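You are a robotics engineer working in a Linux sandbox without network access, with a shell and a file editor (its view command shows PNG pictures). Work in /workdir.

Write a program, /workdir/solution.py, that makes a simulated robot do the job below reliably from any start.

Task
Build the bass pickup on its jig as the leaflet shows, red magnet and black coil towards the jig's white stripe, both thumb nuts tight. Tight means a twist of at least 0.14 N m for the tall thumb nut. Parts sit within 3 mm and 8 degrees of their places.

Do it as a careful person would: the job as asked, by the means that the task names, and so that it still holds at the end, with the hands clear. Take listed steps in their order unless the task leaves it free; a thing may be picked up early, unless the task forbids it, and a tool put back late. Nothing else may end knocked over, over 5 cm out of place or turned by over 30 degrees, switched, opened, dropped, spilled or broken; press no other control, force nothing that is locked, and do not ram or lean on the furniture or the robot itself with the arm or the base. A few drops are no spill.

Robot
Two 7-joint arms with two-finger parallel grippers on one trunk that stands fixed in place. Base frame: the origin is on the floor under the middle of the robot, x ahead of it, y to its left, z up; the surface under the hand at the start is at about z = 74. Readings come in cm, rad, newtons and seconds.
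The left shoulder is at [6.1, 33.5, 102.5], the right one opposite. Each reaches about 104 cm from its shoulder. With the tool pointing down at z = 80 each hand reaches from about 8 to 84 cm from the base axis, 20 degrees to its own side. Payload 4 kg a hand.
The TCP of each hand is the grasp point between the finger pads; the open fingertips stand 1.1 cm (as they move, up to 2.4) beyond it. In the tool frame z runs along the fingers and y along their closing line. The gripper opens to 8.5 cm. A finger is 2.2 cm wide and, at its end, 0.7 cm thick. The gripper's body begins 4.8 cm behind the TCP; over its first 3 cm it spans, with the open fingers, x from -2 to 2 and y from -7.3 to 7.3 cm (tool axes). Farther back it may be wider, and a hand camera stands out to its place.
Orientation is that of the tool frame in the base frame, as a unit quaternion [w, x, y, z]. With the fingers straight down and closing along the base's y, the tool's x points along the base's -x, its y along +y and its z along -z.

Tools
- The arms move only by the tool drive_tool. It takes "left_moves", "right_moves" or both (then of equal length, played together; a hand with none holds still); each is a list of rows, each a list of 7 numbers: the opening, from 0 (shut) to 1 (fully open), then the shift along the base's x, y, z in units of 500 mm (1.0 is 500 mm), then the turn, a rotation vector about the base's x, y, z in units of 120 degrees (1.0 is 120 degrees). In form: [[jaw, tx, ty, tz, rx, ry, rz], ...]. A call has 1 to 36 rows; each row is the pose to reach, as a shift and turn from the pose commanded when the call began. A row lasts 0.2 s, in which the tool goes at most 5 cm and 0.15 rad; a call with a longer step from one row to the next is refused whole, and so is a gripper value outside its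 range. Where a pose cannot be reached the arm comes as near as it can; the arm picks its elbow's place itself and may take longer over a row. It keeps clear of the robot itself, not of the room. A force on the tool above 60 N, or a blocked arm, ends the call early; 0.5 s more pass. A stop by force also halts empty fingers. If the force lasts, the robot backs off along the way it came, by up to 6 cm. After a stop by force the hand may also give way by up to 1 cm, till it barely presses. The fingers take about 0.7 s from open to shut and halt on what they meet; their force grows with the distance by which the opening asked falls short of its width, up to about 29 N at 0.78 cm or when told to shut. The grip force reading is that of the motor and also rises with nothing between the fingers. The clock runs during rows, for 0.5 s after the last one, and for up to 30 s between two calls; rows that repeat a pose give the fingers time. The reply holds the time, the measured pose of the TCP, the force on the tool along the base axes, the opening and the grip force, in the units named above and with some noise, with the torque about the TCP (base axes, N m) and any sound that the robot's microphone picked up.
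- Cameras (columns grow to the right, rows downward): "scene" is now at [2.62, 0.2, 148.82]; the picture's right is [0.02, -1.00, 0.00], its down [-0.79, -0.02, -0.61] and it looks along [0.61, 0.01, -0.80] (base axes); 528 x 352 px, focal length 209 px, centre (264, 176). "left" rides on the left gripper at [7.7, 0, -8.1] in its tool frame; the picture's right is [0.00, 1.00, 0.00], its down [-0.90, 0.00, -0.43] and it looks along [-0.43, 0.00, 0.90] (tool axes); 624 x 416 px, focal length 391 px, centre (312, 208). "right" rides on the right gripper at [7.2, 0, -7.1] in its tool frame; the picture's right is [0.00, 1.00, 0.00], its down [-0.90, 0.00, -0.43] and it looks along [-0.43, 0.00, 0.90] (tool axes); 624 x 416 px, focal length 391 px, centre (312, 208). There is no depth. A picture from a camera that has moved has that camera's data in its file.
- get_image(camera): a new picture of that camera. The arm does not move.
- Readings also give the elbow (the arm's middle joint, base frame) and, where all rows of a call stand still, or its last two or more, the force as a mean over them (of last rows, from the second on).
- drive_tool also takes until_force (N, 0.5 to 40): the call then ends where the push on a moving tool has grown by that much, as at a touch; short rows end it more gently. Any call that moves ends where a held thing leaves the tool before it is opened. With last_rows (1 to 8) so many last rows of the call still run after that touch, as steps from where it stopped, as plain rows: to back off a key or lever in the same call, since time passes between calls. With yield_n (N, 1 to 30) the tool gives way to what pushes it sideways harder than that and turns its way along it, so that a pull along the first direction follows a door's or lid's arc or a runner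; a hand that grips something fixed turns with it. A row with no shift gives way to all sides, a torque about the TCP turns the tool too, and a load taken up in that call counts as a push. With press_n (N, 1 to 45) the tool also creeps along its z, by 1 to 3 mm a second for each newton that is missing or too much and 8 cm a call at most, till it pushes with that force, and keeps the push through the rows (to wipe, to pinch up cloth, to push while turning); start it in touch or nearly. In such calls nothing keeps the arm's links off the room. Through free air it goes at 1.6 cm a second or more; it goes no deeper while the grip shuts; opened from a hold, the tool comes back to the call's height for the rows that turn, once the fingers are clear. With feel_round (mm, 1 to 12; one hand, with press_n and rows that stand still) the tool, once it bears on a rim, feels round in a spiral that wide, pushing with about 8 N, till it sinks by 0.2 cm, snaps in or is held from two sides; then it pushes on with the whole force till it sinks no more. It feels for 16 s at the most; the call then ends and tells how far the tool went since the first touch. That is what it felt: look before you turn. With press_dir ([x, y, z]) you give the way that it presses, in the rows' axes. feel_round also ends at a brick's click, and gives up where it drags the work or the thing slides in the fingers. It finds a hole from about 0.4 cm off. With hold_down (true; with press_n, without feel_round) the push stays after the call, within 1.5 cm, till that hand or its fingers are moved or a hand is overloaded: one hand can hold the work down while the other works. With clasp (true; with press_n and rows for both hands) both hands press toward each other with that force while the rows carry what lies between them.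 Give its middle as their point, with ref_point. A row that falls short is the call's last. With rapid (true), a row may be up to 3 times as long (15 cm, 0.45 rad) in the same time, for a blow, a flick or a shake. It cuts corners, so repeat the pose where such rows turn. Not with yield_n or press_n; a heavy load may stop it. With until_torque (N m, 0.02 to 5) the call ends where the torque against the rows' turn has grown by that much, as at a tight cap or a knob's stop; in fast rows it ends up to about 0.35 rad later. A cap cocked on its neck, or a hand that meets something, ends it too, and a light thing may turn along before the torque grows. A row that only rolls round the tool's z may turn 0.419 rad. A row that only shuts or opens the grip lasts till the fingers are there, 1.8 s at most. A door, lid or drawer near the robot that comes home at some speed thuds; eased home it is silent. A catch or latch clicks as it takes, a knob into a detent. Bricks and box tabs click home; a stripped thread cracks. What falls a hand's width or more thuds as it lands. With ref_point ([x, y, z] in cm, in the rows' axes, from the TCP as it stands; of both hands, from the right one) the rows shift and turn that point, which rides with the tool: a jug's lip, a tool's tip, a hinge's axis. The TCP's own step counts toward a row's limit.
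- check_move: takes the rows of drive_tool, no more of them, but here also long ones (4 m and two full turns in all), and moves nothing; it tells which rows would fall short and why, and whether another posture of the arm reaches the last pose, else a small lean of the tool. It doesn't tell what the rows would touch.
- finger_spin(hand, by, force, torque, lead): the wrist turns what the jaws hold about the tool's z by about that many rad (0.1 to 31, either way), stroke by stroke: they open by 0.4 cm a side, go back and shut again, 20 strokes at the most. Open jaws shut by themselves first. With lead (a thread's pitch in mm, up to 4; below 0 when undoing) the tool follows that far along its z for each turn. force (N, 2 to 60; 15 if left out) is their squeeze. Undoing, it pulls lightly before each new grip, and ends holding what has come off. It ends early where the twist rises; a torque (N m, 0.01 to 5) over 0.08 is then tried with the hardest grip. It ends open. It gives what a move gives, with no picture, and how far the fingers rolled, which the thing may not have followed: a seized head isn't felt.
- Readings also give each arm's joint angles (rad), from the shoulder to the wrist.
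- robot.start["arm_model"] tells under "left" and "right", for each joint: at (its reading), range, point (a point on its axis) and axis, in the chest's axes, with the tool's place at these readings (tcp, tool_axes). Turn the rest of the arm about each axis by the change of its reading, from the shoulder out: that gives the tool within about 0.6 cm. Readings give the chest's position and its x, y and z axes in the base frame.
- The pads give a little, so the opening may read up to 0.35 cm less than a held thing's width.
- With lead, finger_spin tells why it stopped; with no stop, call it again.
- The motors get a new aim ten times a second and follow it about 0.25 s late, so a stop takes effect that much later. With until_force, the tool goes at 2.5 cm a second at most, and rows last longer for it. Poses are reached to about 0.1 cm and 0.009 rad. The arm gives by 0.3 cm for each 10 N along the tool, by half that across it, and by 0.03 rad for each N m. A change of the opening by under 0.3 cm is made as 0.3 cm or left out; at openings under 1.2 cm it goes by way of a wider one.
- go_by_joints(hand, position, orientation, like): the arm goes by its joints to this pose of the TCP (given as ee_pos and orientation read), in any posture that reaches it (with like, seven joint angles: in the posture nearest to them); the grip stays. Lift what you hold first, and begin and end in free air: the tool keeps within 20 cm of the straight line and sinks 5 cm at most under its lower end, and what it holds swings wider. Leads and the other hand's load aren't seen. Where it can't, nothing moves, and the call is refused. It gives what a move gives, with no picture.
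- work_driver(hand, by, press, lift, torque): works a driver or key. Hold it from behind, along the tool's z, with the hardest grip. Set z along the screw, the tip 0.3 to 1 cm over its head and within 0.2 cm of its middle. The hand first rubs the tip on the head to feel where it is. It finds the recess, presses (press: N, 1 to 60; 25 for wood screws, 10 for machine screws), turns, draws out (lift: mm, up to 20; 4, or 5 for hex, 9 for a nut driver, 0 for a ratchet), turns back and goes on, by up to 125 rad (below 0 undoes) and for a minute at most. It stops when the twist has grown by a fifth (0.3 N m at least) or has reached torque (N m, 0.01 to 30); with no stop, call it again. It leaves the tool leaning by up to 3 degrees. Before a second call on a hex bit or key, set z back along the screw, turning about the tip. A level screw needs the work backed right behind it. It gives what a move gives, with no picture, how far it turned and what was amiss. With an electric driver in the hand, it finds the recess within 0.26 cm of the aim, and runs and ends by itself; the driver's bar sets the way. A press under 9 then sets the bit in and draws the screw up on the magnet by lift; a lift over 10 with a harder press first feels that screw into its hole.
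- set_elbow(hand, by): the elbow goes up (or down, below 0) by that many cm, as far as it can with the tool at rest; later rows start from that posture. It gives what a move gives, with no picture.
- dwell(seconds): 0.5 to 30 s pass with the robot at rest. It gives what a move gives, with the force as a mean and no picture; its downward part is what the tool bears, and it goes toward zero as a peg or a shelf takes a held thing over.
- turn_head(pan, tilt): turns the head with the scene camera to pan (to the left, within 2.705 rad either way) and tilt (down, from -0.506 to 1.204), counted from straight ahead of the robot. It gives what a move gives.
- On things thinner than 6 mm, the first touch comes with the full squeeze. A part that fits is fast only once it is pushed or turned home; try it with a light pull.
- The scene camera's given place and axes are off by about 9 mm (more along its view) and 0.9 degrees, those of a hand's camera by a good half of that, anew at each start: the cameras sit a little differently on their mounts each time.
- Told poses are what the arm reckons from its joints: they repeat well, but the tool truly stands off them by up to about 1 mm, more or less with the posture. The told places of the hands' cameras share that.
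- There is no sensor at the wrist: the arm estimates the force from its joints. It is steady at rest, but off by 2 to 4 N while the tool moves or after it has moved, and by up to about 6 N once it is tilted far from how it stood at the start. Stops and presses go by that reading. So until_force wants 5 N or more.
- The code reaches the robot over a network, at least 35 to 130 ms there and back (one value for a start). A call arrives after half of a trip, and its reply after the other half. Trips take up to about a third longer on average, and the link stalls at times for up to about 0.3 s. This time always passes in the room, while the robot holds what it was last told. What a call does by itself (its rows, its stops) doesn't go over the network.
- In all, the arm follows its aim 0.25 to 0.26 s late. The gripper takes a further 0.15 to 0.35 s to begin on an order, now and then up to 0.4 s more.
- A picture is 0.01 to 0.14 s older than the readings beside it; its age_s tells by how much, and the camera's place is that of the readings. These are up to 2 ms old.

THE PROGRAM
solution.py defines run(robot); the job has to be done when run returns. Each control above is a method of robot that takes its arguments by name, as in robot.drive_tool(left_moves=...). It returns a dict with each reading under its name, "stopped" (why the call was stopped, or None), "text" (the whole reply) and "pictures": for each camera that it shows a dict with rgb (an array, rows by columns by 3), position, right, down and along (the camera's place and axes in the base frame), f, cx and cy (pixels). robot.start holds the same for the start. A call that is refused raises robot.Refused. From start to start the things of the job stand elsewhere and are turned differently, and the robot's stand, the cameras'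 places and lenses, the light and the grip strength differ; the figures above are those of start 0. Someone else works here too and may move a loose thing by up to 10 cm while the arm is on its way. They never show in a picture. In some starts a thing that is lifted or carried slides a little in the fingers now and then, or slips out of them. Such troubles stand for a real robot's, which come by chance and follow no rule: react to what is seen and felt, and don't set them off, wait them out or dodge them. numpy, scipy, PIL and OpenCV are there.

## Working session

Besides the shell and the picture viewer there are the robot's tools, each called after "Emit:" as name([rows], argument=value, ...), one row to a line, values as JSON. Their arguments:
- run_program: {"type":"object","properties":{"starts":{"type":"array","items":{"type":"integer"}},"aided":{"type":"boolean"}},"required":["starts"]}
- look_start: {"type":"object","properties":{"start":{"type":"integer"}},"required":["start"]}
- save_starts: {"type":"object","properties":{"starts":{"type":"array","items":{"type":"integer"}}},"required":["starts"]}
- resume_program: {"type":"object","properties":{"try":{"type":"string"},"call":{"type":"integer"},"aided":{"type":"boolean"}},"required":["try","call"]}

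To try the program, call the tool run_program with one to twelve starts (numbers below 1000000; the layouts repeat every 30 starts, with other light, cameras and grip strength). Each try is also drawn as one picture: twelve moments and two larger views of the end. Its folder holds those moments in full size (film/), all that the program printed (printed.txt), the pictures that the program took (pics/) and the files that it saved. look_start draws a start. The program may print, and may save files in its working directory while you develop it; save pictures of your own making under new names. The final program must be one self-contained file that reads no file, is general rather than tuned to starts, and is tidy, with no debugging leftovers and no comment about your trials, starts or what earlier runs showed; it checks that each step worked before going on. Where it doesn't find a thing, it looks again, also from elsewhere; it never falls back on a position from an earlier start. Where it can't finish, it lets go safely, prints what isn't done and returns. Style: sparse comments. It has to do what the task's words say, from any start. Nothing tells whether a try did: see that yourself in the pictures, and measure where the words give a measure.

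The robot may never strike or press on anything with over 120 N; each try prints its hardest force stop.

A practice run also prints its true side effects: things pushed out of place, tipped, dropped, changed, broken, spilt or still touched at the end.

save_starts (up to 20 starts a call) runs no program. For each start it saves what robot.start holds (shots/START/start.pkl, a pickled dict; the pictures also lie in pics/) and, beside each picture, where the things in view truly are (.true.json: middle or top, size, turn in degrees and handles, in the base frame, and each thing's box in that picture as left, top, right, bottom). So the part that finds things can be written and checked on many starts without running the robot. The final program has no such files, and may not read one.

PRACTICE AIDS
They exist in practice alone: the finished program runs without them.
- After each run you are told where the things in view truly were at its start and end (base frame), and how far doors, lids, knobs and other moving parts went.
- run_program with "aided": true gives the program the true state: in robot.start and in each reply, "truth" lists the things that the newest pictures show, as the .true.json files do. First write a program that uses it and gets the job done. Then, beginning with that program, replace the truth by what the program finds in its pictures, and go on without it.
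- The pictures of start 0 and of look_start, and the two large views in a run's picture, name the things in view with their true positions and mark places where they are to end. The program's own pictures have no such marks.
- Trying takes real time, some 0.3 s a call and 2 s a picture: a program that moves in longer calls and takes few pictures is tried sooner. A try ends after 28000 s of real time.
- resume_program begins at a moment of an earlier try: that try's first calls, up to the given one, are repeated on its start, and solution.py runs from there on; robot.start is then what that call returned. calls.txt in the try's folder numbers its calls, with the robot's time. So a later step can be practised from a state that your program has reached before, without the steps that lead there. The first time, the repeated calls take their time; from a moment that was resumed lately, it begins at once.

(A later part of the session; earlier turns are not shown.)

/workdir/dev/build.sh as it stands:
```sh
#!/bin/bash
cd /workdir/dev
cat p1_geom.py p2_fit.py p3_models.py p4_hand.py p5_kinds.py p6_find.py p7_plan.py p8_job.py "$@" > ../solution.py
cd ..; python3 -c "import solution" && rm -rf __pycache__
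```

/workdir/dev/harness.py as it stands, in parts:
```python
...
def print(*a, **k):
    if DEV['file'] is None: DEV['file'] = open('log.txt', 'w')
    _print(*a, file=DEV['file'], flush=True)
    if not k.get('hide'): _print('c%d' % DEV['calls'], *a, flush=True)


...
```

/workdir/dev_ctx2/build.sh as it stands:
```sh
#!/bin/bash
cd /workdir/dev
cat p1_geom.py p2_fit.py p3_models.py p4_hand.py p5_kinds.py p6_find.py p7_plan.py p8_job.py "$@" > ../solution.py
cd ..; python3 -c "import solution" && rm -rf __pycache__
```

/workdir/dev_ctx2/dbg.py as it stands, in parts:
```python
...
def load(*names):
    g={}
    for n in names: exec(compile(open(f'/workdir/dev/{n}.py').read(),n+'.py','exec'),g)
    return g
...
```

```bash
cd /workdir; cat dev/p8_job.py
```

```text
# ---------------------------------------------------------------- the job

TOUCH = 6.5
TIGHT, TWIST = 0.14, 0.25


class Job:
    def __init__(self, robot):
        self.robot = robot
        self.hands = self.left, self.right = [Hand(robot, side) for side in SIDES]
        self.room = Room()
        self.planner = Planner(self.room, self.hands)
        self.out = list(self.hands)
        self.seats, self.tight = [], set()
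        self.doubts, self.last_seen = [], {}

    def park(self, hand):
        if hand in self.out:
            hand.travel(upright((30, 38 * hand.sign, TABLE + 26), np.pi), self.room.free_for(hand, FULL_GAP), FULL_GAP)
            self.out.remove(hand)

    def go(self, hand, target, gap=None):
        self.park(self.left if hand is self.right else self.right)
        self.out = [hand]
        hand.travel(target, self.room.free_for(hand, gap), gap)

    # ------------------------------------------------------------ looking

    def view_of(self, hand, point, distance, ways):
        """A picture of a point from the first of the (yaw, slant) ways that the arm can take, or None."""
        free = self.room.free_for(hand, FULL_GAP, 1.5)
        for yaw, slant in ways:
            target = hand.aimed(np.asarray(point, float), distance, np.radians(yaw), slant)
            posture = hand.arm.posture(target)
            if posture is not None and posture[1] < 0.8 and free(target):
                try:
                    self.go(hand, target, FULL_GAP)
                except Trouble as trouble:
                    log("no view", trouble)
                    continue
                return hand.look()
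        return None

    def views_round(self, point, distance, count=3):
        """Pictures of a point from different sides."""
        views = []
        for hand in sorted(self.hands, key=lambda hand: hand not in self.out):
            inward = np.degrees(np.arctan2(*(hand.arm.shoulder - point)[1::-1]))
            for yaws, slants in (((65, 45, 90), (0.45, 0.25, 0)), ((-65, -45, -90), (0.45, 0.25, 0)), ((0, 25, -25), (0.1, -0.2, -0.45))):
                if len(views) < count:
                    view = self.view_of(hand, point, distance, [(inward + yaw, slant) for slant in slants for yaw in yaws])
                    views += [view] * (view is not None)
            if len(views) >= 2:
                break
        return views

    def sweep(self, hand, places, distance, yaw=180):
        ways = [(yaw, 0), (yaw, -0.2), (yaw - 30, 0), (yaw + 30, 0), (180, -0.45)]
        views = [self.view_of(hand, (x, y, self.room.table), distance, ways) for x, y in places]
        return [view for view in views if view is not None]

    def survey(self, shift):
        """Finds the jig, how the cameras sit, and all that lies on the table."""
        room, views = self.room, []
        for hand, ys in ((self.left, (22, 0)), (self.right, (-44, -22))):
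            places = [(x + shift, y - shift) for y, way in zip(ys, (1, -1)) for x in (38, 51, 64, 76)[::way]]
            own = self.sweep(hand, places, 34)
            hand.grey = np.median(np.vstack([view.greys for view in own]), 0)
            views += own
        found = scan([Chart(view, TABLE + JIG_HEIGHT) for view in views], JIG.upright, 1, 0.2, JIG.colour)
        if not found:
            raise Trouble("the jig is not in sight")
        jig = flat(*found[0][2], found[0][3])
        room.jig = Thing(JIG, JIG.upright, jig)
        for hand in self.hands:
            own = [view for view in views if view.hand is hand and view.shows(room.jig.outline).mean() > 0.6]
            for yaws, slants in (((180, 150, 210), (0.3, 0.15, 0)), ((90, 120), (0.6, 0.45, 0.3, 0.15, 0)),
                                 ((270, 300, 240), (0.6, 0.75, 0.45, 0.3))):
                own.append(self.view_of(hand, jig[:3, 3], 22 + abs(shift), itertools.product(yaws, slants)))
            room.jig.pose = calibrate(hand, [view for view in own if view is not None], jig)
        room.table = room.jig.position[2] - JIG_HEIGHT
        seats = {JIG: Seat(JIG, None, room.jig.pose)}
        seats[JIG].fill(room.jig, room.jig.pose)
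        for kind, base, place in LEAFLET:
            seats[kind] = Seat(kind, seats[base], room.jig.pose @ pose(place))
            self.seats.append(seats[kind])
        room.find_boards(views)
        for kind in PARTS:
            if kind is RED:
                room.find_furniture(views)
            room.add_things(kind, views)
        log("surveyed", room.jig.position, survey=(self, views))

    def look_again(self, point):
        """Brings what is known of the things round a point up to date."""
        room = self.room
        point = np.array([*point[:2], room.table + 1])
        views = self.views_round(point, 27)
        for thing in list(room.things):
            if room.sight(thing, views) < 1.5:
                continue
            if thing.seat is None:
                if room.refine(thing, views).score < (0.25 if thing.lie.rolls else 0.35):
                    log("gone", thing.kind.name, thing.score, thing.position)
                    self.lose(thing)
            elif not self.sits(thing.seat, views)[0] and not self.check(thing.seat):
                self.lose(thing)
        waiting = [seat for seat in self.seats if seat.thing is None]
        for seat in waiting:
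            if seat.kind is waiting[0].kind and room.missing(seat.kind) and self.sits(seat, views)[1].score > 0.3:
                self.check(seat)
        for kind in PARTS:
            room.add_things(kind, views, point, 20)
        log("looked again", point, [room.missing(kind) for kind in PARTS], views=views, items=[(thing.lie.shape, thing.pose) for thing in room.loose()])

    def lose(self, thing, where=None):
        self.room.forget(thing)
        self.last_seen[thing.kind] = thing.position if where is None else where

    def search(self, kind, round_number):
        """Goes over the whole table for a missing part, from where it was last seen, closer each round."""
        room = self.room
        start = self.last_seen.get(kind, room.jig.position)[:2]
        shift, yaw = ((0, 180), (5, 225), (-4, 135))[round_number % 3]
        places = sorted(itertools.product(np.arange(31, 90, 11) + shift, np.arange(-62, 32, 15) - shift),
                        key=lambda place: np.linalg.norm(place - start))
        views = []
        while places and not room.loose(kind):
            hand = self.left if places[0][1] > 0 else self.right
            batch = sorted([place for place in places if (place[1] > 0) == (hand is self.left)][:6])
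            places = [place for place in places if place not in batch]
            views = views[-6:] + self.sweep(hand, batch, 28 - 2 * min(round_number, 2), yaw)
            room.add_things(kind, views, leniency=0.04 * min(round_number + 1, 3))

    def sits(self, seat, views):
        """Whether the views show a seat's part in its place, and the fit."""
        room, lie = self.room, seat.kind.upright
        start = seat.pose if seat.thing is None else seat.thing.pose
        turns = (0.03, 0.03, 0.03) if lie.radius > 3 else (0.01, 0.01, 0.001)
        result = fit(lie.shape, start, views, (0.12, 0.12, 0.25, *turns), MEDIUM, room.solids([seat.thing], furniture=False))
        off = difference(result.pose, seat.pose)
        tilt = angle_between(result.pose[:3, 2], Z)
        skew = abs(wrap(yaw_of(result.pose) - yaw_of(seat.pose), np.pi)) * (lie.radius > 3)
        log("sits", seat.kind.name, result.score, result.seen, off[:3], tilt, skew)
        return result.score > 0.42 and np.linalg.norm(off[:2]) < 0.25 and abs(off[2]) < 0.2 and max(tilt, skew) < 0.05, result

    def views_over(self, hand, tool, *steps):
        """Pictures from over a tool pose, for each (rise, step aside, gap) for which there is room."""
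        way = tool[:3, 1] * np.sign(tool[:3, 1] @ (hand.arm.shoulder - tool[:3, 3]))
        views = []
        for rise, aside, gap in steps:
            free = self.room.free_for(hand, gap)
            for extra, offset in itertools.product((0, 1.5, 3, -1.5), (aside, -aside, aside / 2)):
                target = shifted(tool, (rise + extra) * Z + offset * way)
                if free(target) and hand.arm.posture(target) is not None:
                    self.go(hand, target, gap)
                    views.append(hand.look())
                    break
        return views

    def check(self, seat, hand=None):
        """Makes sure that a seat's part is home, by eye and in doubt by pressing on it, and notes it as placed."""
        views = self.views_over(hand, hand.tool, (0, 0, FULL_GAP), (3, 6, FULL_GAP)) if hand else []
        if len(views) < 2:
            views += self.views_round(seat.position, 20, 2)
        home, result = self.sits(seat, views)
        log("check", home, views=views, items=[(seat.kind.upright.shape, result.pose, self.room.solids([seat.thing]))], truth=seat)
        if not home and result.score > 0.2 and np.linalg.norm((result.pose[:3, 3] - seat.position)[:2]) < 0.3 and seat.kind is not PLATE:
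            home = abs(self.press(seat)) < 0.17 and angle_between(result.pose[:3, 2], Z) < 0.2
        if home:
            thing = seat.thing or Thing(seat.kind, seat.kind.upright, seat.pose)
            self.room.things += [thing] * (thing not in self.room.things)
            seat.fill(thing, result.pose)
        return home

    def inspect(self, plan):
        """Looks at a thing from close by. False if it does not lie quite as was thought."""
        thing, hand = plan.thing, plan.hand
        before, lie = thing.pose, thing.lie
        views = self.views_over(hand, plan.grasp, (8, 6, FULL_GAP), (3.5, 0, plan.opening))
        if not views or np.linalg.norm((hand.tool[:3, 3] - plan.grasp[:3, 3])[:2]) > 0.6:
            raise Trouble(f"there is no room over the {thing.kind.name}")
        rivals = [self.room.refine(Thing(thing.kind, other, thing.pose), views, COARSE, thing)
                  for other in thing.kind.lies if other is lie or lie in MAGNET_LIES]
        best = max(rivals, key=lambda rival: rival.score)
        thing.lie, thing.pose, thing.score = best.lie, best.pose, best.score
        last = fit(thing.lie.shape, thing.pose, views[-1:], np.ones(6), (), self.room.solids([thing])).score
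        log("inspect", thing.kind.name, [r.score for r in rivals], last, difference(thing.pose, before), views=views, items=[(thing.lie.shape, thing.pose)], truth=thing)
        if min(last, thing.score) < (0.25 if lie.rolls else 0.33):
            thing.pose = before
            self.room.phantoms.append(thing)
            self.lose(thing)
            raise Trouble(f"the {thing.kind.name} is not where it was seen")
        moved = difference(thing.pose, before)
        return thing.lie is lie and np.linalg.norm(moved[:3]) < 0.5 and np.linalg.norm(moved[3:]) < 0.12

    # ------------------------------------------------------------ handling

    def pick(self, plan):
        thing, hand, hold, tool = plan.thing, plan.hand, plan.hold, plan.grasp
        up = unit(Z - tool[:3, 1] * tool[2, 1])
        over = shifted(tool, min(thing.outline[:, 2].max() - thing.position[2] + 0.6, 3) * up)
        hand.drive(between(hand.tool, over, 0.5) + between(over, tool, 0.3), rest=2, until_force=TOUCH)
        log("descended", difference(hand.tool, tool), bool(hand.stopped), hand.gap)
        if hand.stopped and (hand.tool[:3, 3] - tool[:3, 3]) @ up > 0.2:
            raise Trouble(f"the fingers met something over the {thing.kind.name}")
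        if np.linalg.norm(difference(hand.tool, tool)[:3]) > 0.1 and not hand.stopped:
            hand.move(tool, until_force=TOUCH)
        hand.grip(0)
        log("gripped", hand.gap, hold.width, hand.reading["gripper_force"], hand.reading["force"])
        if not -0.4 < hand.gap - hold.width < 0.25:
            hand.grip(plan.opening)
            raise Trouble(f"the fingers missed the {thing.kind.name}")
        thing.pose = thing.pose @ plan.twin
        slack = apply(inv(hand.tool), tool[:3, 3]) * (1, 0, 1)
        hand.load = Load(thing, shifted(inv(hold.tool), slack), hold.width)
        hand.carry(between(hand.tool, shifted(hand.tool, 1.2 * up), 0.4) + [shifted(hand.tool, 2.0 * up)])

    @staticmethod
    def see_load(hand, view, wide):
        """Finds how the load sits in the fingers, in which it may have slid."""
        load = hand.load
        shifts, turns = ((0.25, 0.06, 0.15), (0.012, 0.08, 0.012)) if wide else ((0.12, 0.05, 0.08), (0.008, 0.04, 0.008))
        doubt, held = turned_doubt(view.tool, shifts, turns), view.tool @ load.pose
        best = fit(load.thing.lie.shape, held, [view], doubt, COARSE if wide else MEDIUM)
        pads = view.tool @ pose((tip(load.width) - 0.5) * Z)
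        slides = [pose(d * axis) for d in (-0.7, 0.7) for axis in (X, Z)] + [pose(rotation=turn(a * Y)) for a in (-0.4, -0.2, 0.2, 0.4)]
        for slide in slides if wide or best.score < load.score - 0.1 else ():
            other = fit(load.thing.lie.shape, pads @ slide @ inv(pads) @ held, [view], doubt, COARSE)
            if other.score > best.score + 0.04 and other.seen > 0.7 * best.seen:
                best = other
        log("load", best.score, best.seen, difference(inv(view.tool) @ best.pose, load.pose))
        load.pose, load.score = inv(view.tool) @ best.pose, best.score
        if best.score < 0.3:
            log("askew", views=[view], items=[(load.thing.lie.shape, best.pose)])
            raise Trouble(f"the {load.thing.kind.name} sits askew in the fingers")

    def see_base(self, hand, view, base):
        """How the thing that takes the load stands off its own seat, as this view shows it."""
        screen = self.room.solids([base, hand.load.thing], furniture=False)
        screen.add(hand.load.thing.lie.shape, view.tool @ hand.load.pose, edges=False)
        result = fit(base.lie.shape, base.pose, [view], (0.15, 0.15, 0.03, 0.002, 0.002, 0.01), MEDIUM, screen)
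        seat = base.seat.pose
        t = flat(*result.pose[:3, 3], yaw_of(seat) + wrap(yaw_of(result.pose) - yaw_of(seat), np.pi))
        log("base", result.score, result.seen, difference(t, seat), views=[view], items=[(hand.load.thing.lie.shape, view.tool @ hand.load.pose, None), (base.lie.shape, result.pose, screen)])
        return t @ inv(seat)

    def align(self, plan):
        """Brings the load just over its seat, by what one picture shows of both, and returns the goal."""
        hand, load, kind = plan.hand, plan.hand.load, plan.thing.kind
        height = kind.entry + 1.2 + 0.08 * kind.upright.radius
        self.go(hand, shifted(plan.goal, height * Z) @ load.tool)
        for k in range(4):
            view = hand.look()
            self.see_load(hand, view, k == 0)
            goal = self.see_base(hand, view, plan.seat.base.thing) @ plan.goal
            error = difference(shifted(goal, height * Z), view.tool @ load.pose)
            log("error", error)
            if k and np.linalg.norm(error[:2]) < 0.07 and np.linalg.norm(error[3:]) * kind.upright.radius < 0.08:
                break
            level, height = shifted(goal, height * Z) @ load.tool, kind.entry + 0.3
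            hand.carry(between(hand.tool, level, 0.3, 0.03) + between(level, shifted(goal, height * Z) @ load.tool, 0.3), until_force=TOUCH)
        return goal

    def insert(self, plan):
        hand, load, kind = plan.hand, plan.hand.load, plan.thing.kind

        def height():
            return (hand.tool @ load.pose)[2, 3] - goal[2, 3]

        for _ in range(3):
            goal = self.align(plan)
            drop = self.planner.least_drop(goal @ load.tool, load.width, kind.drop, self.room.solids([load.thing]))
            drop = plan.drop if drop is None else drop
            for feelings in range(3):
                hand.carry(between(hand.tool, shifted(goal, (drop or -0.15) * Z) @ load.tool, 0.1), until_force=TOUCH)
                log("descent", bool(hand.stopped), height(), drop, difference(goal, hand.tool @ load.pose)[[0, 1, 3, 4, 5]], hand.reading["force"])
                before = height()
                if before < max(drop + 0.2, kind.falls_home):
                    return
                if feelings == 2:
                    break
                hand.carry([hand.tool], press_n=8, feel_round=3, press_dir=[0, 0, -1])
                log("felt", hand.stopped, height(), difference(goal, hand.tool @ load.pose)[[0, 1, 3, 4, 5]])
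                if height() > before - 0.12:
                    break
                goal = shifted(goal, ((hand.tool @ load.pose)[:3, 3] - goal[:3, 3]) * (1, 1, 0))
            hand.carry(between(hand.tool, shifted(hand.tool, (kind.entry + 1 - height()) * Z), 0.3))
        raise Trouble(f"the {kind.name} does not go into its place")

    @staticmethod
    def release(hand):
        load, hand.load = hand.load, None
        hand.drive([hand.tool], load.width + RELEASE, rest=2)
        hand.drive(between(hand.tool, shifted(hand.tool, 2.5 * Z), 0.5) + [shifted(hand.tool, 4 * Z)], rest=1)

    def set_down(self, hand, goal, drop, look=True):
        """Puts the load on the table. False if it met something on the way down."""
        load = hand.load
        self.go(hand, shifted(goal, (drop + 1.5) * Z) @ load.tool)
        if look:
            view = hand.look()
            self.see_load(hand, view, True)
            log("held", views=[view], items=[(load.thing.lie.shape, view.tool @ load.pose)])
        level = shifted(goal, (drop + 1.5) * Z) @ load.tool
        hand.carry(between(hand.tool, level, 0.3, 0.03) + between(level, shifted(level, -1.1 * Z), 0.3), until_force=TOUCH)
        if not hand.stopped:
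            hand.carry(between(hand.tool, shifted(goal, (drop - 0.03) * Z) @ load.tool, 0.08), until_force=TOUCH)
        height = (hand.tool @ load.pose)[2, 3] - goal[2, 3]
        log("set down", bool(hand.stopped), difference(goal, hand.tool @ load.pose), hand.reading["force"])
        load.thing.pose = goal
        self.release(hand)
        return height < drop + 0.4

    def reach_for(self, seat, hold, height):
        """A hand, and its pose, for a hold on a seated part that stands so much above its seat."""
        place = seat.pose if seat.thing is None else seat.thing.pose
        options = [(twist(hand, tool) + 0.6 * (hand is self.left), (hand, tool)) for hand in self.hands
                   for tool in (shifted(place @ twin @ hold, height * Z) for twin in seat.kind.upright.twins[::3] + [flat(0, 0, 0, np.pi)])]
        best = cheapest(options, lambda option: (strain := workable(*option)) is not None and (strain, None) or None)
        if best is None:
            raise Trouble(f"no hand reaches the {seat.kind.name}")
        return best[1]

    def press(self, seat):
        """Presses a part home with shut fingers, and returns how far its top then stands above where it should."""
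        hand, tool = self.reach_for(seat, upright((0, 0, seat.kind.upright.top + tip(0)), 0), 0)
        self.go(hand, shifted(tool, 4.5 * Z), 0)
        hand.drive(between(hand.tool, shifted(tool, 1.5 * Z), 0.4) + between(shifted(tool, 1.5 * Z), shifted(tool, -0.6 * Z), 0.1),
                   until_force=10)
        height = hand.tool[2, 3] - tool[2, 3]
        log("pressed", seat.kind.name, height, bool(hand.stopped), hand.reading["force"])
        hand.move(shifted(hand.tool, 4 * Z), shift=1.0)
        return height

    def carry_out(self, plan):
        thing, hand = plan.thing, plan.hand
        log("PLAN", thing.kind.name, thing.position, "seat" if plan.seat else "turn" if plan.lie is not thing.lie else "aside", hand.side, plan.cost, np.degrees(plan.hold.lean), plan.opening, plan.drop, state=self)
        self.doubts = [thing.position]
        if not self.inspect(plan):
            return
        self.pick(plan)
        if plan.seat is None:
            self.doubts.append(plan.goal[:3, 3])
            gently = self.set_down(hand, plan.goal, plan.drop)
            if plan.lie is not thing.lie:
                thing.pose, thing.lie = thing.pose @ thing.lie.rest, plan.lie
            if not gently:
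                raise Trouble(f"the {thing.kind.name} met something as it was put down")
            return
        self.doubts = [plan.seat.position]
        self.insert(plan)
        plan.seat.fill(thing, plan.goal)
        self.release(hand)
        if not self.check(plan.seat, hand):
            self.lose(thing)
            raise Trouble(f"the {thing.kind.name} is not home")

    def empty_hand(self, hand):
        """Puts down what a hand still holds, or notes where it lost it, and backs off."""
        load = hand.load
        for attempt in range(3):
            if not hand.holding():
                break
            place = self.planner.best_place(hand, load, self.planner.free_spots(load.thing)[8 * attempt:] + [(9.0, load.thing.pose)],
                                            0.8, self.room.solids([load.thing]))
            with contextlib.suppress(Trouble):
                if place is not None:
                    self.set_down(hand, place[1], place[2], look=False)
                    self.doubts.append(load.thing.position)
                    return
        if hand.holding():
            hand.carry(between(hand.tool, shifted(hand.tool, (self.room.table - hand.tool[2, 3]) * Z), 0.3), until_force=TOUCH)
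        if load is not None:
            self.doubts = [(hand.tool @ load.pose)[:3, 3]]
            self.lose(load.thing, self.doubts[0])
            self.release(hand) if hand.holding() else None
            hand.load = None
        hand.move(shifted(hand.tool, 4 * Z), shift=0.8)

    def recover(self, trouble):
        print(f"{trouble}; looking again")
        for hand in self.out:
            self.empty_hand(hand)
        doubts, self.doubts = self.doubts, []
        for point in doubts:
            self.look_again(point)

    def fill_seats(self):
        searches = collections.Counter()
        while seat := next((seat for seat in self.seats if seat.thing is None), None):
            seat.tries += 1
            if seat.tries > 16:
                raise Trouble(f"the {seat.kind.name} could not be put in its place")
            try:
                plan = self.planner.next_move(seat)
                if plan is not None:
                    self.carry_out(plan)
                elif self.room.loose(seat.kind):
                    self.doubts = [self.room.loose(seat.kind)[0].position]
                    self.room.phantoms.append(self.room.loose(seat.kind)[0])
                    self.lose(self.room.loose(seat.kind)[0])
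                    raise Trouble(f"there is no way to take the {seat.kind.name}")
                elif searches[seat] < 3:
                    self.search(seat.kind, searches[seat])
                    searches[seat] += 1
                else:
                    seat.tries = 99
            except Trouble as trouble:
                with contextlib.suppress(Trouble):
                    self.recover(trouble)

    def tighten(self, seat):
        """Runs a nut down its stud till the wrist feels the twist asked for."""
        lie, run = NUT.upright, THREAD_START - THREAD_END
        done = run if seat in self.tight else 0.0
        self.tight.discard(seat)
        for _ in range(8):
            hand, tool = self.reach_for(seat, lie.holds[0].tool, -min(done, run))
            if not hand.near(tool, 0.6, 4):
                self.go(hand, shifted(tool, 2.5 * Z), lie.holds[0].width + 1.6)
            else:
                tool = pose(tool[:3, 3], upright((0, 0, 0), yaw_of(hand.tool) + np.pi)[:3, :3])
            hand.move(tool, shift=0.3, until_force=TOUCH)
            hand.move(tool, shift=0.3, until_force=TOUCH)
            reply = self.robot.finger_spin(hand=hand.side, by=20, force=15, torque=TWIST, lead=0.8)
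            hand.note(reply)
            hand.jaw = hand.gap / FULL_GAP
            done += 0.08 * reply["fingers rolled"] / (2 * np.pi)
            log("spun", reply["fingers rolled"], hand.stopped, done, difference(hand.tool, tool), hand.text[hand.text.index("strokes"):])
            slipping = re.search(r"at about ([\d.]+) N m", hand.stopped or "")
            if "torque asked" in (hand.stopped or "") or slipping and float(slipping[1]) > 1.3 * TIGHT:
                self.tight.add(seat)
                break
        hand.move(shifted(hand.tool, 4 * Z), shift=0.5)
        log("tightened", seat in self.tight, truth=seat, views=[hand.look()])

    def build(self):
        for shift in (0, -4, 4):
            try:
                self.survey(shift)
                break
            except Trouble as trouble:
                print(f"{trouble}; looking again")
                self.room.jig = None
        else:
            raise Trouble("the jig was not found")
        self.fill_seats()
        for seat in self.seats[-2:] + self.seats[-2:-1]:
            self.tighten(seat)


def run(robot):
    job = Job(robot)
    try:
        job.build()
    except (Trouble, robot.Refused) as trouble:
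        print(f"Stopped: {trouble}")
    for hand in list(job.out):
        with contextlib.suppress(Trouble, robot.Refused):
            if hand.load is not None:
                job.empty_hand(hand)
            job.park(hand)
    undone = [f"{seat.kind.name} not in place" for seat in job.seats if seat.thing is None]
    undone += ["thumb nut not tight" for seat in job.seats[-2:] if seat not in job.tight]
    print("Not done: " + ", ".join(undone or ["the whole job"]) if undone or not job.seats else "The pickup is built.")
```

```bash
cd /workdir; cat /tmp/p.py /tmp/why.py; cat /tmp/layouts.txt | head -80
```

```text
import sys; sys.path.insert(0,'/workdir'); import os; os.chdir('/tmp')
from solution import *
DEV['mute']=True
cal=pickle.load(open('/tmp/cal.pkl','rb'))
class R: pass
def simulate(job,name):
    out=[]; room=job.room
    for seat in job.seats:
        for k in range(6):
            if seat.thing or not room.loose(seat.kind): break
            t0=time.time(); p=job.planner.next_move(seat); dt=time.time()-t0
            if p is None:
                th=room.loose(seat.kind)[0]; out.append('**NONE %s %s t%.0f'%(seat.kind.name,th.position,dt)); seat.fill(th,seat.pose); break
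            th=p.thing; what='' if p.seat else 'TURN' if p.lie is not th.lie else 'ASIDE'
            if what or p.cost>1.6 or dt>3: out.append('%s %s %s c%.1f l%.0f d%.1f t%.0f'%(th.kind.name[:4],what,p.hand.side[0],p.cost,np.degrees(p.hold.lean),p.drop,dt))
            if p.seat: seat.fill(th,p.goal)
            else:
                th.pose=p.goal
                if p.lie is not th.lie: th.pose,th.lie=th.pose@th.lie.rest,p.lie
    print(name,'; '.join(out))
def old(n):
    r=R(); r.start=pickle.load(open(f'/workdir/shots/{n}/start.pkl','rb'))
    job=Job(r); room=job.room; room.jig=Thing(JIG,JIG.upright,cal[n,'jig'])
    seats = {JIG: Seat(JIG, None, room.jig.pose)}; seats[JIG].fill(room.jig, room.jig.pose)
    for kind, base, place in LEAFLET:
        seats[kind] = Seat(kind, seats[base], room.jig.pose @ pose(place)); job.seats.append(seats[kind])
    d=pickle.load(open(f'/tmp/room{n}.pkl','rb')); room.boards.solids=d['boards']; room.furniture.solids=d['furn']
    room.things=[Thing(PARTS[k],PARTS[k].lies[l if k not in (4,5) or (n,k)==(1,4) else 0],p) for k,l,p in d['things']]
    return job
if __name__=='__main__':
  for a in sys.argv[1:]:
    simulate(old(int(a)) if a.isdigit() else load_state(None,a),a)
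import sys; sys.path.insert(0,'/tmp')
from p import *
def why(job,th,holds=None):
    room=job.room
    print('==',th.kind.name,th.position,'yaw %.0f tilt %.0f'%(np.degrees(yaw_of(th.pose)),np.degrees(angle_between(th.pose[:3,2],Z))),'lie',th.kind.lies.index(th.lie))
    rows=[]
    for hand in job.hands:
        for hold in holds or th.lie.holds:
            for tw in th.lie.twins[::max(1,len(th.lie.twins)//6)]:
                tool=th.pose@tw@hold.tool
                if workable(hand,tool) is None: continue
                gaps=(hold.width+.6,hold.width)
                parts={'furn':room.furniture,'jig':Shape().add(room.jig.lie.shape,room.jig.pose,False)}
                parts.update({o.kind.name+str(i):Shape().add(o.lie.shape,o.pose,False) for i,o in enumerate(room.things) if o is not th and np.linalg.norm(o.position-th.position)<25})
                c={k:room.clearance(tool,gaps,s)[0] for k,s in parts.items()}; c['below']=room.clearance(tool,gaps,Shape())[1]+.08
                k=min(c,key=c.get); rows.append((c[k],k,hand.side,round(np.degrees(hold.lean)),hold.tool[:3,3]))
    rows.sort(key=lambda r:-r[0]); print(len(rows),'reachable')
    for r in rows[:3]: print('   %.2f'%r[0],*r[1:])
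if __name__=='__main__':
  for n,x,y in [(6,56.35,-29.8),(6,80.9,-31.8),(0,75.3,29.4),(0,72.4,-10.3),(0,87.6,-27.4),(11,83.7,-37.3),(14,77.4,-6.6),(14,74.2,-17.4),(14,80.3,-37.3),(1,38.6,-.2),(1,69.7,3.7)]:
    job=old(n); th=min(job.room.things,key=lambda t:np.linalg.norm(t.position[:2]-(x,y))); print(n,end=' '); why(job,th)
  for n in (0,1,14):
    print(n,[(c.round(1).tolist(),(d[0]+d[2]).round(1),(d[1]+d[3]).round(1)) for nn,d,c,s in old(n).room.furniture.solids])
start 0
    black coil [72.4, -10.3, 74.7] y93 t0
    blue bar magnet [70.8, 9.8, 75.3] y-179 t0
    brass base plate [57.1, -4.6, 75.6] y-105 t0
    burnt valve [66.6, 35.5, 79.1] y-90 t0
    cover board [68.6, 18.2, 74.7] y-95 t0
    cream coil [77.1, 0.7, 74.7] y-141 t0
    pickup cover [60.3, 23.7, 76.4] y141 t0
    pole piece [47.1, -3.6, 75.2] y-67 t0; [79.2, -37.4, 76.0] y158 t0; [71.4, -30.9, 76.0] y158 t0; [66.1, -18.9, 75.2] y-178 t0; [53.8, 6.6, 75.2] y-171 t0; [70.1, -38.2, 76.0] y79 t0
    red bar magnet [75.2, 29.4, 75.0] y55 t8
    tall thumb nut [87.5, -27.4, 74.8] y44 t82; [49.5, -39.1, 74.8] y-100 t82
start 1
    black coil [70.1, -38.0, 75.5] y84 t0
    blue bar magnet [68.8, -2.7, 74.5] y-2 t0
    brass base plate [67.1, 9.8, 76.4] y114 t0
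    cream coil [69.1, -18.1, 74.7] y90 t0
    pickup cover [42.6, 13.4, 76.2] y-140 t6
    pole piece [48.8, -22.0, 75.2] y113 t0; [45.1, -17.5, 75.2] y-12 t0; [55.8, -51.0, 75.2] y-52 t0; [75.4, -43.5, 75.2] y-112 t0; [38.6, -0.3, 75.2] y113 t0; [65.1, -13.4, 75.2] y121 t0; [62.5, -31.3, 76.0] y-87 t0; [73.5, -21.2, 75.2] y165 t0
    red bar magnet [63.6, 22.2, 74.5] y-25 t90
    tall thumb nut [39.2, -14.0, 74.8] y-59 t82; [47.2, -5.9, 74.8] y73 t82
start 2
    black coil [69.0, -22.8, 75.5] y119 t0
    blue bar magnet [58.4, -8.3, 74.5] y90 t0
    brass base plate [69.5, 23.1, 76.8] y101 t7
    cream coil [74.0, -6.5, 74.7] y96 t0
    pickup cover [55.7, 25.4, 76.2] y-19 t5
    pole piece [79.1, 3.2, 75.2] y52 t0; [70.7, -35.9, 76.0] y128 t0; [62.9, -40.9, 75.2] y108 t0; [54.1, -6.2, 75.2] y51 t0; [75.9, -14.7, 75.2] y-23 t0; [82.7, -8.8, 75.2] y-129 t0; [75.1, 2.2, 75.2] y105 t0; [53.0, -25.7, 75.2] y168 t0
    red bar magnet [45.9, 7.9, 74.5] y-42 t0
    tall thumb nut [50.1, -32.6, 74.8] y121 t82; [78.3, -37.0, 75.3] y-54 t69
start 3
    black coil [70.2, -21.9, 75.1] y-19 t11
    blue bar magnet [66.6, 19.4, 75.3] y-44 t0
    brass base plate [82.9, 21.3, 76.0] y42 t3
    cream coil [74.2, -33.5, 75.5] y-54 t0
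    pickup cover [51.6, 20.0, 76.2] y112 t7
    pole piece [68.3, -40.6, 76.0] y-58 t0; [41.2, -35.0, 75.2] y117 t0; [78.7, -43.2, 75.2] y-69 t0; [53.1, -7.1, 75.2] y-165 t0; [69.4, -4.1, 75.2] y-162 t0; [52.2, -1.6, 75.2] y-71 t0; [45.5, -29.0, 75.2] y-82 t0
    pole piece board [63.6, -32.5, 74.8] y-90 t0
    red bar magnet [47.0, 3.3, 74.5] y-112 t0
    tall thumb nut [70.9, -14.0, 74.8] y59 t82; [55.6, -21.0, 74.8] y124 t82
start 4
    black coil [61.8, -34.6, 75.3] y-64 t7
    blue bar magnet [72.4, 11.0, 75.0] y-163 t9
    brass base plate [51.1, 27.4, 76.4] y-95 t0
    cream coil [75.0, -8.1, 74.7] y112 t0
    pickup cover [50.0, 6.1, 75.6] y156 t0
    pole piece [60.0, -25.4, 76.0] y-114 t0; [68.8, 1.6, 75.2] y-19 t0; [69.7, -14.0, 75.2] y-8 t0; [49.9, -36.2, 76.0] y-140 t0; [53.1, -10.7, 75.2] y-17 t0; [55.5, -29.1, 76.0] y149 t0; [51.8, -13.5, 75.2] y174 t0; [54.3, -3.4, 75.2] y-76 t0
    red bar magnet [77.7, 3.0, 74.5] y53 t0
    tall thumb nut [46.5, -10.8, 74.8] y107 t82; [56.2, -17.8, 75.4] y30 t74
start 5
    black coil [71.6, -22.9, 74.7] y78 t0
    blue bar magnet [71.0, 17.1, 74.5] y61 t0
    brass base plate [46.3, 23.7, 76.4] y141 t0
    cream coil [66.8, -9.6, 74.7] y120 t0
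    pickup cover [42.5, 1.8, 75.6] y11 t0
    pole piece [49.5, -13.4, 75.2] y-178 t0; [58.5, -30.8, 76.0] y154 t0; [44.6, -6.4, 75.2] y-67 t0; [61.2, -27.1, 76.0] y-174 t0; [68.3, -0.3, 75.2] y-57 t0; [62.6, 4.1, 75.2] y79 t0; [62.2, 1.3, 75.2] y-164 t0
    pole piece board [57.6, -30.2, 74.8] y-93 t0
    red bar magnet [44.1, 15.0, 75.3] y-77 t0
    tall thumb nut [36.2, -6.5, 74.8] y157 t82; [80.2, -34.2, 74.8] y-2 t82
start 6
    black coil [76.1, -13.1, 74.7] y179 t0
    blue bar magnet [49.1, 11.1, 74.5] y103 t0
    brass base plate [74.9, 10.5, 76.8] y-81 t7
    cream coil [56.8, -12.5, 74.7] y-36 t0
    pickup cover [59.8, 22.1, 76.4] y125 t0
    pole piece [54.3, -5.7, 75.2] y119 t0; [57.1, 3.2, 75.2] y173 t0; [52.2, 1.4, 75.2] y-51 t0; [70.1, -28.2, 76.0] y76 t0; [43.3, -18.2, 75.2] y2 t0; [56.4, -29.8, 74.5] y-90 t90; [77.0, -35.4, 76.0] y121 t0; [69.1, -44.6, 75.2] y-80 t0
    red bar magnet [77.9, 24.5, 75.3] y46 t0
    tall thumb nut [81.1, -31.8, 75.3] y2 t97; [69.8, -19.9, 75.6] y-16 t82
start 7
    black coil [48.5, -5.9, 74.7] y-139 t0
    blue bar magnet [45.1, 6.7, 74.5] y165 t0
    brass base plate [78.1, 17.8, 76.1] y-89 t11
    cream coil [36.4, -29.9, 74.7] y86 t0
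    pickup cover [52.2, 13.8, 76.4] y7 t6
    pole piece [72.9, 1.8, 75.2] y-172 t0; [55.1, -0.9, 75.2] y123 t0; [66.2, -34.1, 76.0] y-3 t0; [69.2, -7.2, 75.2] y79 t0; [47.1, -19.2, 75.2] y175 t0; [60.8, -34.0, 76.0] y4 t0; [78.4, -29.0, 75.2] y-122 t0; [58.1, -43.5, 75.2] y-94 t0
    red bar magnet [76.0, -8.3, 74.5] y77 t0
    tall thumb nut [67.3, -12.4, 74.8] y-110 t82; [72.9, -36.0, 75.3] y-120 t98
start 8
    black coil [75.5, -19.4, 74.7] y169 t0
    blue bar magnet [47.4, -5.0, 74.5] y4 t0
    brass base plate [61.6, 14.3, 77.1] y-93 t0
```

View /workdir/start0/pics/000_scene.png

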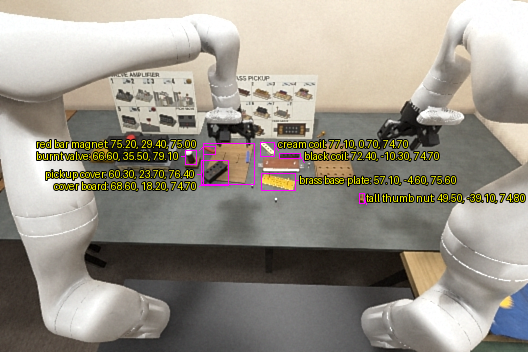

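```bash
cd /workdir; tail -n +81 /tmp/layouts.txt | grep -v "^    \(pole piece board\|cover board\|burnt\)" | awk '/^start/{printf "\n%s:",$0; next} /nut|magnet|coil/{printf " %s;",$0}' | sed 's/    //g; s/ bar magnet//g; s/tall thumb //g' | cut -c1-330; python3 - <<'E'
import json,glob
d=json.load(open('/workdir/shots/0/pics/'+sorted(f for f in __import__('os').listdir('/workdir/shots/0/pics') if 'scene' in f and 'true' in f)[0]))
for t in d['things']:
    if t['name'].split()[0] not in ('pole','black','cream','red','blue','tall'): print(t)
E
```

```text
 cream coil [39.2, -26.3, 74.7] y43 t0; red [69.5, -1.9, 74.5] y80 t0; nut [68.0, -12.2, 74.8] y115 t82; [81.2, -39.7, 74.8] y-22 t82;
start 9: black coil [46.6, -14.0, 74.7] y16 t0; blue [45.4, 20.1, 74.5] y69 t0; cream coil [73.6, -12.5, 74.7] y30 t0; red [49.5, -4.8, 74.5] y-9 t0; nut [69.2, -23.9, 75.6] y-71 t82; [48.4, -44.7, 74.8] y-45 t82;
start 10: black coil [47.2, -29.5, 74.7] y153 t0; cream coil [82.3, -30.6, 75.2] y52 t8; red [74.1, 29.1, 74.5] y134 t0; nut [75.9, -15.9, 74.8] y134 t82; [76.0, -22.3, 75.2] y57 t71;
start 11: black coil [70.6, -32.5, 75.5] y-90 t0; blue [71.3, -18.7, 74.5] y91 t0; cream coil [57.0, -15.5, 74.7] y92 t0; red [78.3, -8.5, 74.5] y122 t0; nut [83.7, -37.4, 74.8] y-136 t82; [44.1, -28.0, 74.8] y145 t82;
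start 12: black coil [72.6, -4.9, 74.7] y-169 t0; blue [78.3, 8.0, 74.5] y124 t0; cream coil [65.0, -34.0, 75.5] y87 t0; red [36.5, -5.5, 74.5] y-152 t0; nut [71.9, -45.7, 74.8] y79 t82; [72.1, -17.1, 74.8] y-162 t82;
start 13: black coil [57.5, -42.6, 74.7] y176 t0; blue [67.9, 11.6, 75.3] y-44 t0; cream coil [39.2, -22.4, 74.7] y14 t0; red [58.3, -3.3, 74.5] y5 t0; nut [79.5, -7.7, 74.8] y-37 t82; [67.2, -37.9, 75.2] y-97 t95;
start 14: black coil [40.4, -46.5, 74.7] y19 t0; blue [77.3, -6.6, 74.5] y-114 t0; cream coil [74.1, -17.4, 74.7] y83 t0; red [54.7, 10.8, 75.3] y123 t0; nut [80.2, -37.2, 74.8] y43 t82; [63.4, -48.6, 74.8] y108 t82;
start 15: black coil [65.4, -46.8, 74.7] y142 t0; blue [71.2, 20.9, 75.1] y-30 t10; cream coil [74.4, -36.3, 75.5] y155 t0; red [75.0, -0.7, 74.5] y-29 t0; nut [60.5, -20.1, 75.6] y-171 t98; [50.3, -17.2, 74.8] y129 t82;
start 16: black coil [64.7, -18.0, 75.4] y120 t9; blue [71.6, -4.8, 74.5] y-26 t0; cream coil [34.6, -33.6, 74.7] y96 t0; red [58.1, 29.5, 74.5] y173 t90; nut [42.0, -19.0, 74.8] y170 t82; [53.5, -43.3, 74.8] y-71 t82;
start 17: black coil [40.6, -34.5, 74.7] y36 t0; blue [50.5, -7.7, 74.5] y-117 t0; cream coil [72.1, -12.4, 74.7] y61 t0; red [75.0, -0.8, 74.5] y-125 t0; nut [70.0, -35.8, 75.6] y141 t82; [41.9, -8.3, 74.8] y114 t82;
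start 18: black coil [48.9, -46.8, 74.7] y129 t0; blue [53.0, -24.8, 74.5] y-70 t0; cream coil [77.9, -28.1, 75.3] y-156 t13; red [80.6, -9.4, 74.5] y38 t0; nut [64.6, -28.0, 75.2] y114 t94; [44.1, -27.7, 74.8] y101 t82;
start 19: black coil [47.2, -16.2, 75.1] y-105 t30; blue [72.0, -6.7, 74.5] y-27 t0; cream coil [64.0, -20.2, 75.5] y85 t0; red [63.9, 8.7, 75.3] y72 t0; nut [43.1, 1.2, 74.8] y-65 t82; [72.8, -20.2, 74.8] y37 t82;
start 20: black coil [58.1, -44.4, 74.7] y-134 t0; blue [41.2, 0.0, 74.5] y-106 t0; cream coil [71.9, -21.2, 75.1] y-80 t30; red [64.1, 33.9, 74.5] y-120 t0; nut [40.7, -31.1, 74.8] y123 t82; [71.0, -3.0, 74.8] y-14 t82;
start 21: black coil [44.5, -9.5, 74.7] y55 t0; blue [78.6, 18.8, 74.5] y-145 t0; cream coil [64.3, -21.7, 75.2] y-62 t7; red [71.3, 2.7, 75.1] y131 t12; nut [66.1, -44.5, 74.8] y86 t82; [76.1, -37.0, 74.8] y9 t82;
start 22: black coil [75.4, -9.3, 74.7] y96 t0; blue [77.2, 26.1, 74.5] y96 t0; cream coil [65.2, -26.1, 75.5] y-24 t0; red [75.8, 3.2, 74.5] y-13 t0; nut [46.7, -9.3, 74.8] y174 t82; [79.0, -36.1, 74.8] y52 t82;
start 23: black coil [44.9, -48.4, 74.7] y149 t0; blue [63.7, 19.8, 75.3] y-75 t0; cream coil [65.2, -40.5, 75.5] y-100 t0; red [75.9, 6.7, 74.5] y-124 t0; nut [39.6, -9.1, 74.8] y124 t82; [47.0, -13.5, 74.8] y121 t82;
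start 24: black coil [83.0, -28.4, 75.2] y-93 t15; blue [81.4, 13.7, 75.0] y-134 t13; cream coil [68.3, -26.4, 75.5] y112 t0; red [80.8, -4.7, 74.5] y123 t0; nut [59.6, -42.3, 74.8] y133 t82; [49.2, 1.3, 74.8] y157 t82;
start 25: black coil [74.1, -9.5, 74.7] y173 t0; blue [40.8, 0.8, 74.5] y-105 t0; cream coil [72.0, -51.3, 74.7] y-57 t0; red [77.7, 0.0, 75.2] y-46 t13; nut [38.3, -40.1, 74.8] y-4 t82; [48.1, -42.4, 74.8] y-58 t82;
start 26: black coil [63.8, -16.6, 75.1] y-8 t21; blue [75.9, -0.1, 74.5] y42 t0; cream coil [77.0, -9.0, 74.7] y58 t0; red [67.4, 12.8, 75.3] y92 t0; nut [78.8, -17.2, 75.2] y123 t71; [52.0, -7.7, 74.8] y-162 t82;
start 27: black coil [70.2, -25.8, 75.2] y66 t6; blue [71.1, -11.4, 74.5] y-100 t0; cream coil [42.2, -39.9, 74.7] y176 t0; red [78.9, 9.9, 74.5] y-12 t0; nut [63.4, -32.8, 75.6] y-108 t82; [77.8, -17.4, 74.8] y-39 t82;
start 28: black coil [36.6, -18.3, 74.7] y164 t0; blue [64.2, -17.8, 74.5] y-108 t0; cream coil [49.7, -11.3, 74.7] y94 t0; red [54.4, 17.7, 75.0] y-60 t9; nut [60.7, -55.4, 74.8] y-70 t82; [54.8, -30.8, 75.2] y132 t95;
start 29: black coil [66.3, -35.3, 75.5] y-113 t0; blue [76.1, 6.8, 74.5] y-44 t0; cream coil [74.7, -5.4, 74.7] y164 t0; red [62.5, 16.2, 75.3] y-7 t0; nut [51.0, -26.5, 75.2] y168 t94; [72.1, -40.1, 75.6] y-2 t81;
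{'name': 'brass base plate', 'centre': [57.1, -4.6, 75.6], 'size': [14.4, 5.0, 3.2], 'yaw': -105.0, 'tilt': 0, 'foot_top_z': [74.0, 77.2], 'box': [261, 173, 295, 190]}
{'name': 'pickup cover', 'centre': [60.3, 23.7, 76.4], 'size': [14.3, 5.0, 3.3], 'yaw': 141.0, 'tilt': 0, 'foot_top_z': [74.8, 78.1], 'box': [201, 160, 228, 185]}
{'name': 'cover board', 'centre': [68.6, 18.2, 74.7], 'size': [19.0, 24.0, 1.5], 'yaw': -95.0, 'tilt': 0, 'foot_top_z': [74.0, 75.5], 'box': [203, 143, 254, 184]}
{'name': 'burnt valve', 'centre': [66.6, 35.5, 79.1], 'size': [3.2, 3.2, 8.5], 'yaw': -90.0, 'tilt': 0, 'foot_top_z': [74.8, 83.3], 'box': [185, 150, 196, 164]}
```

```bash
cd /workdir; dev/build.sh harness.py
```

```text
(no output)
```

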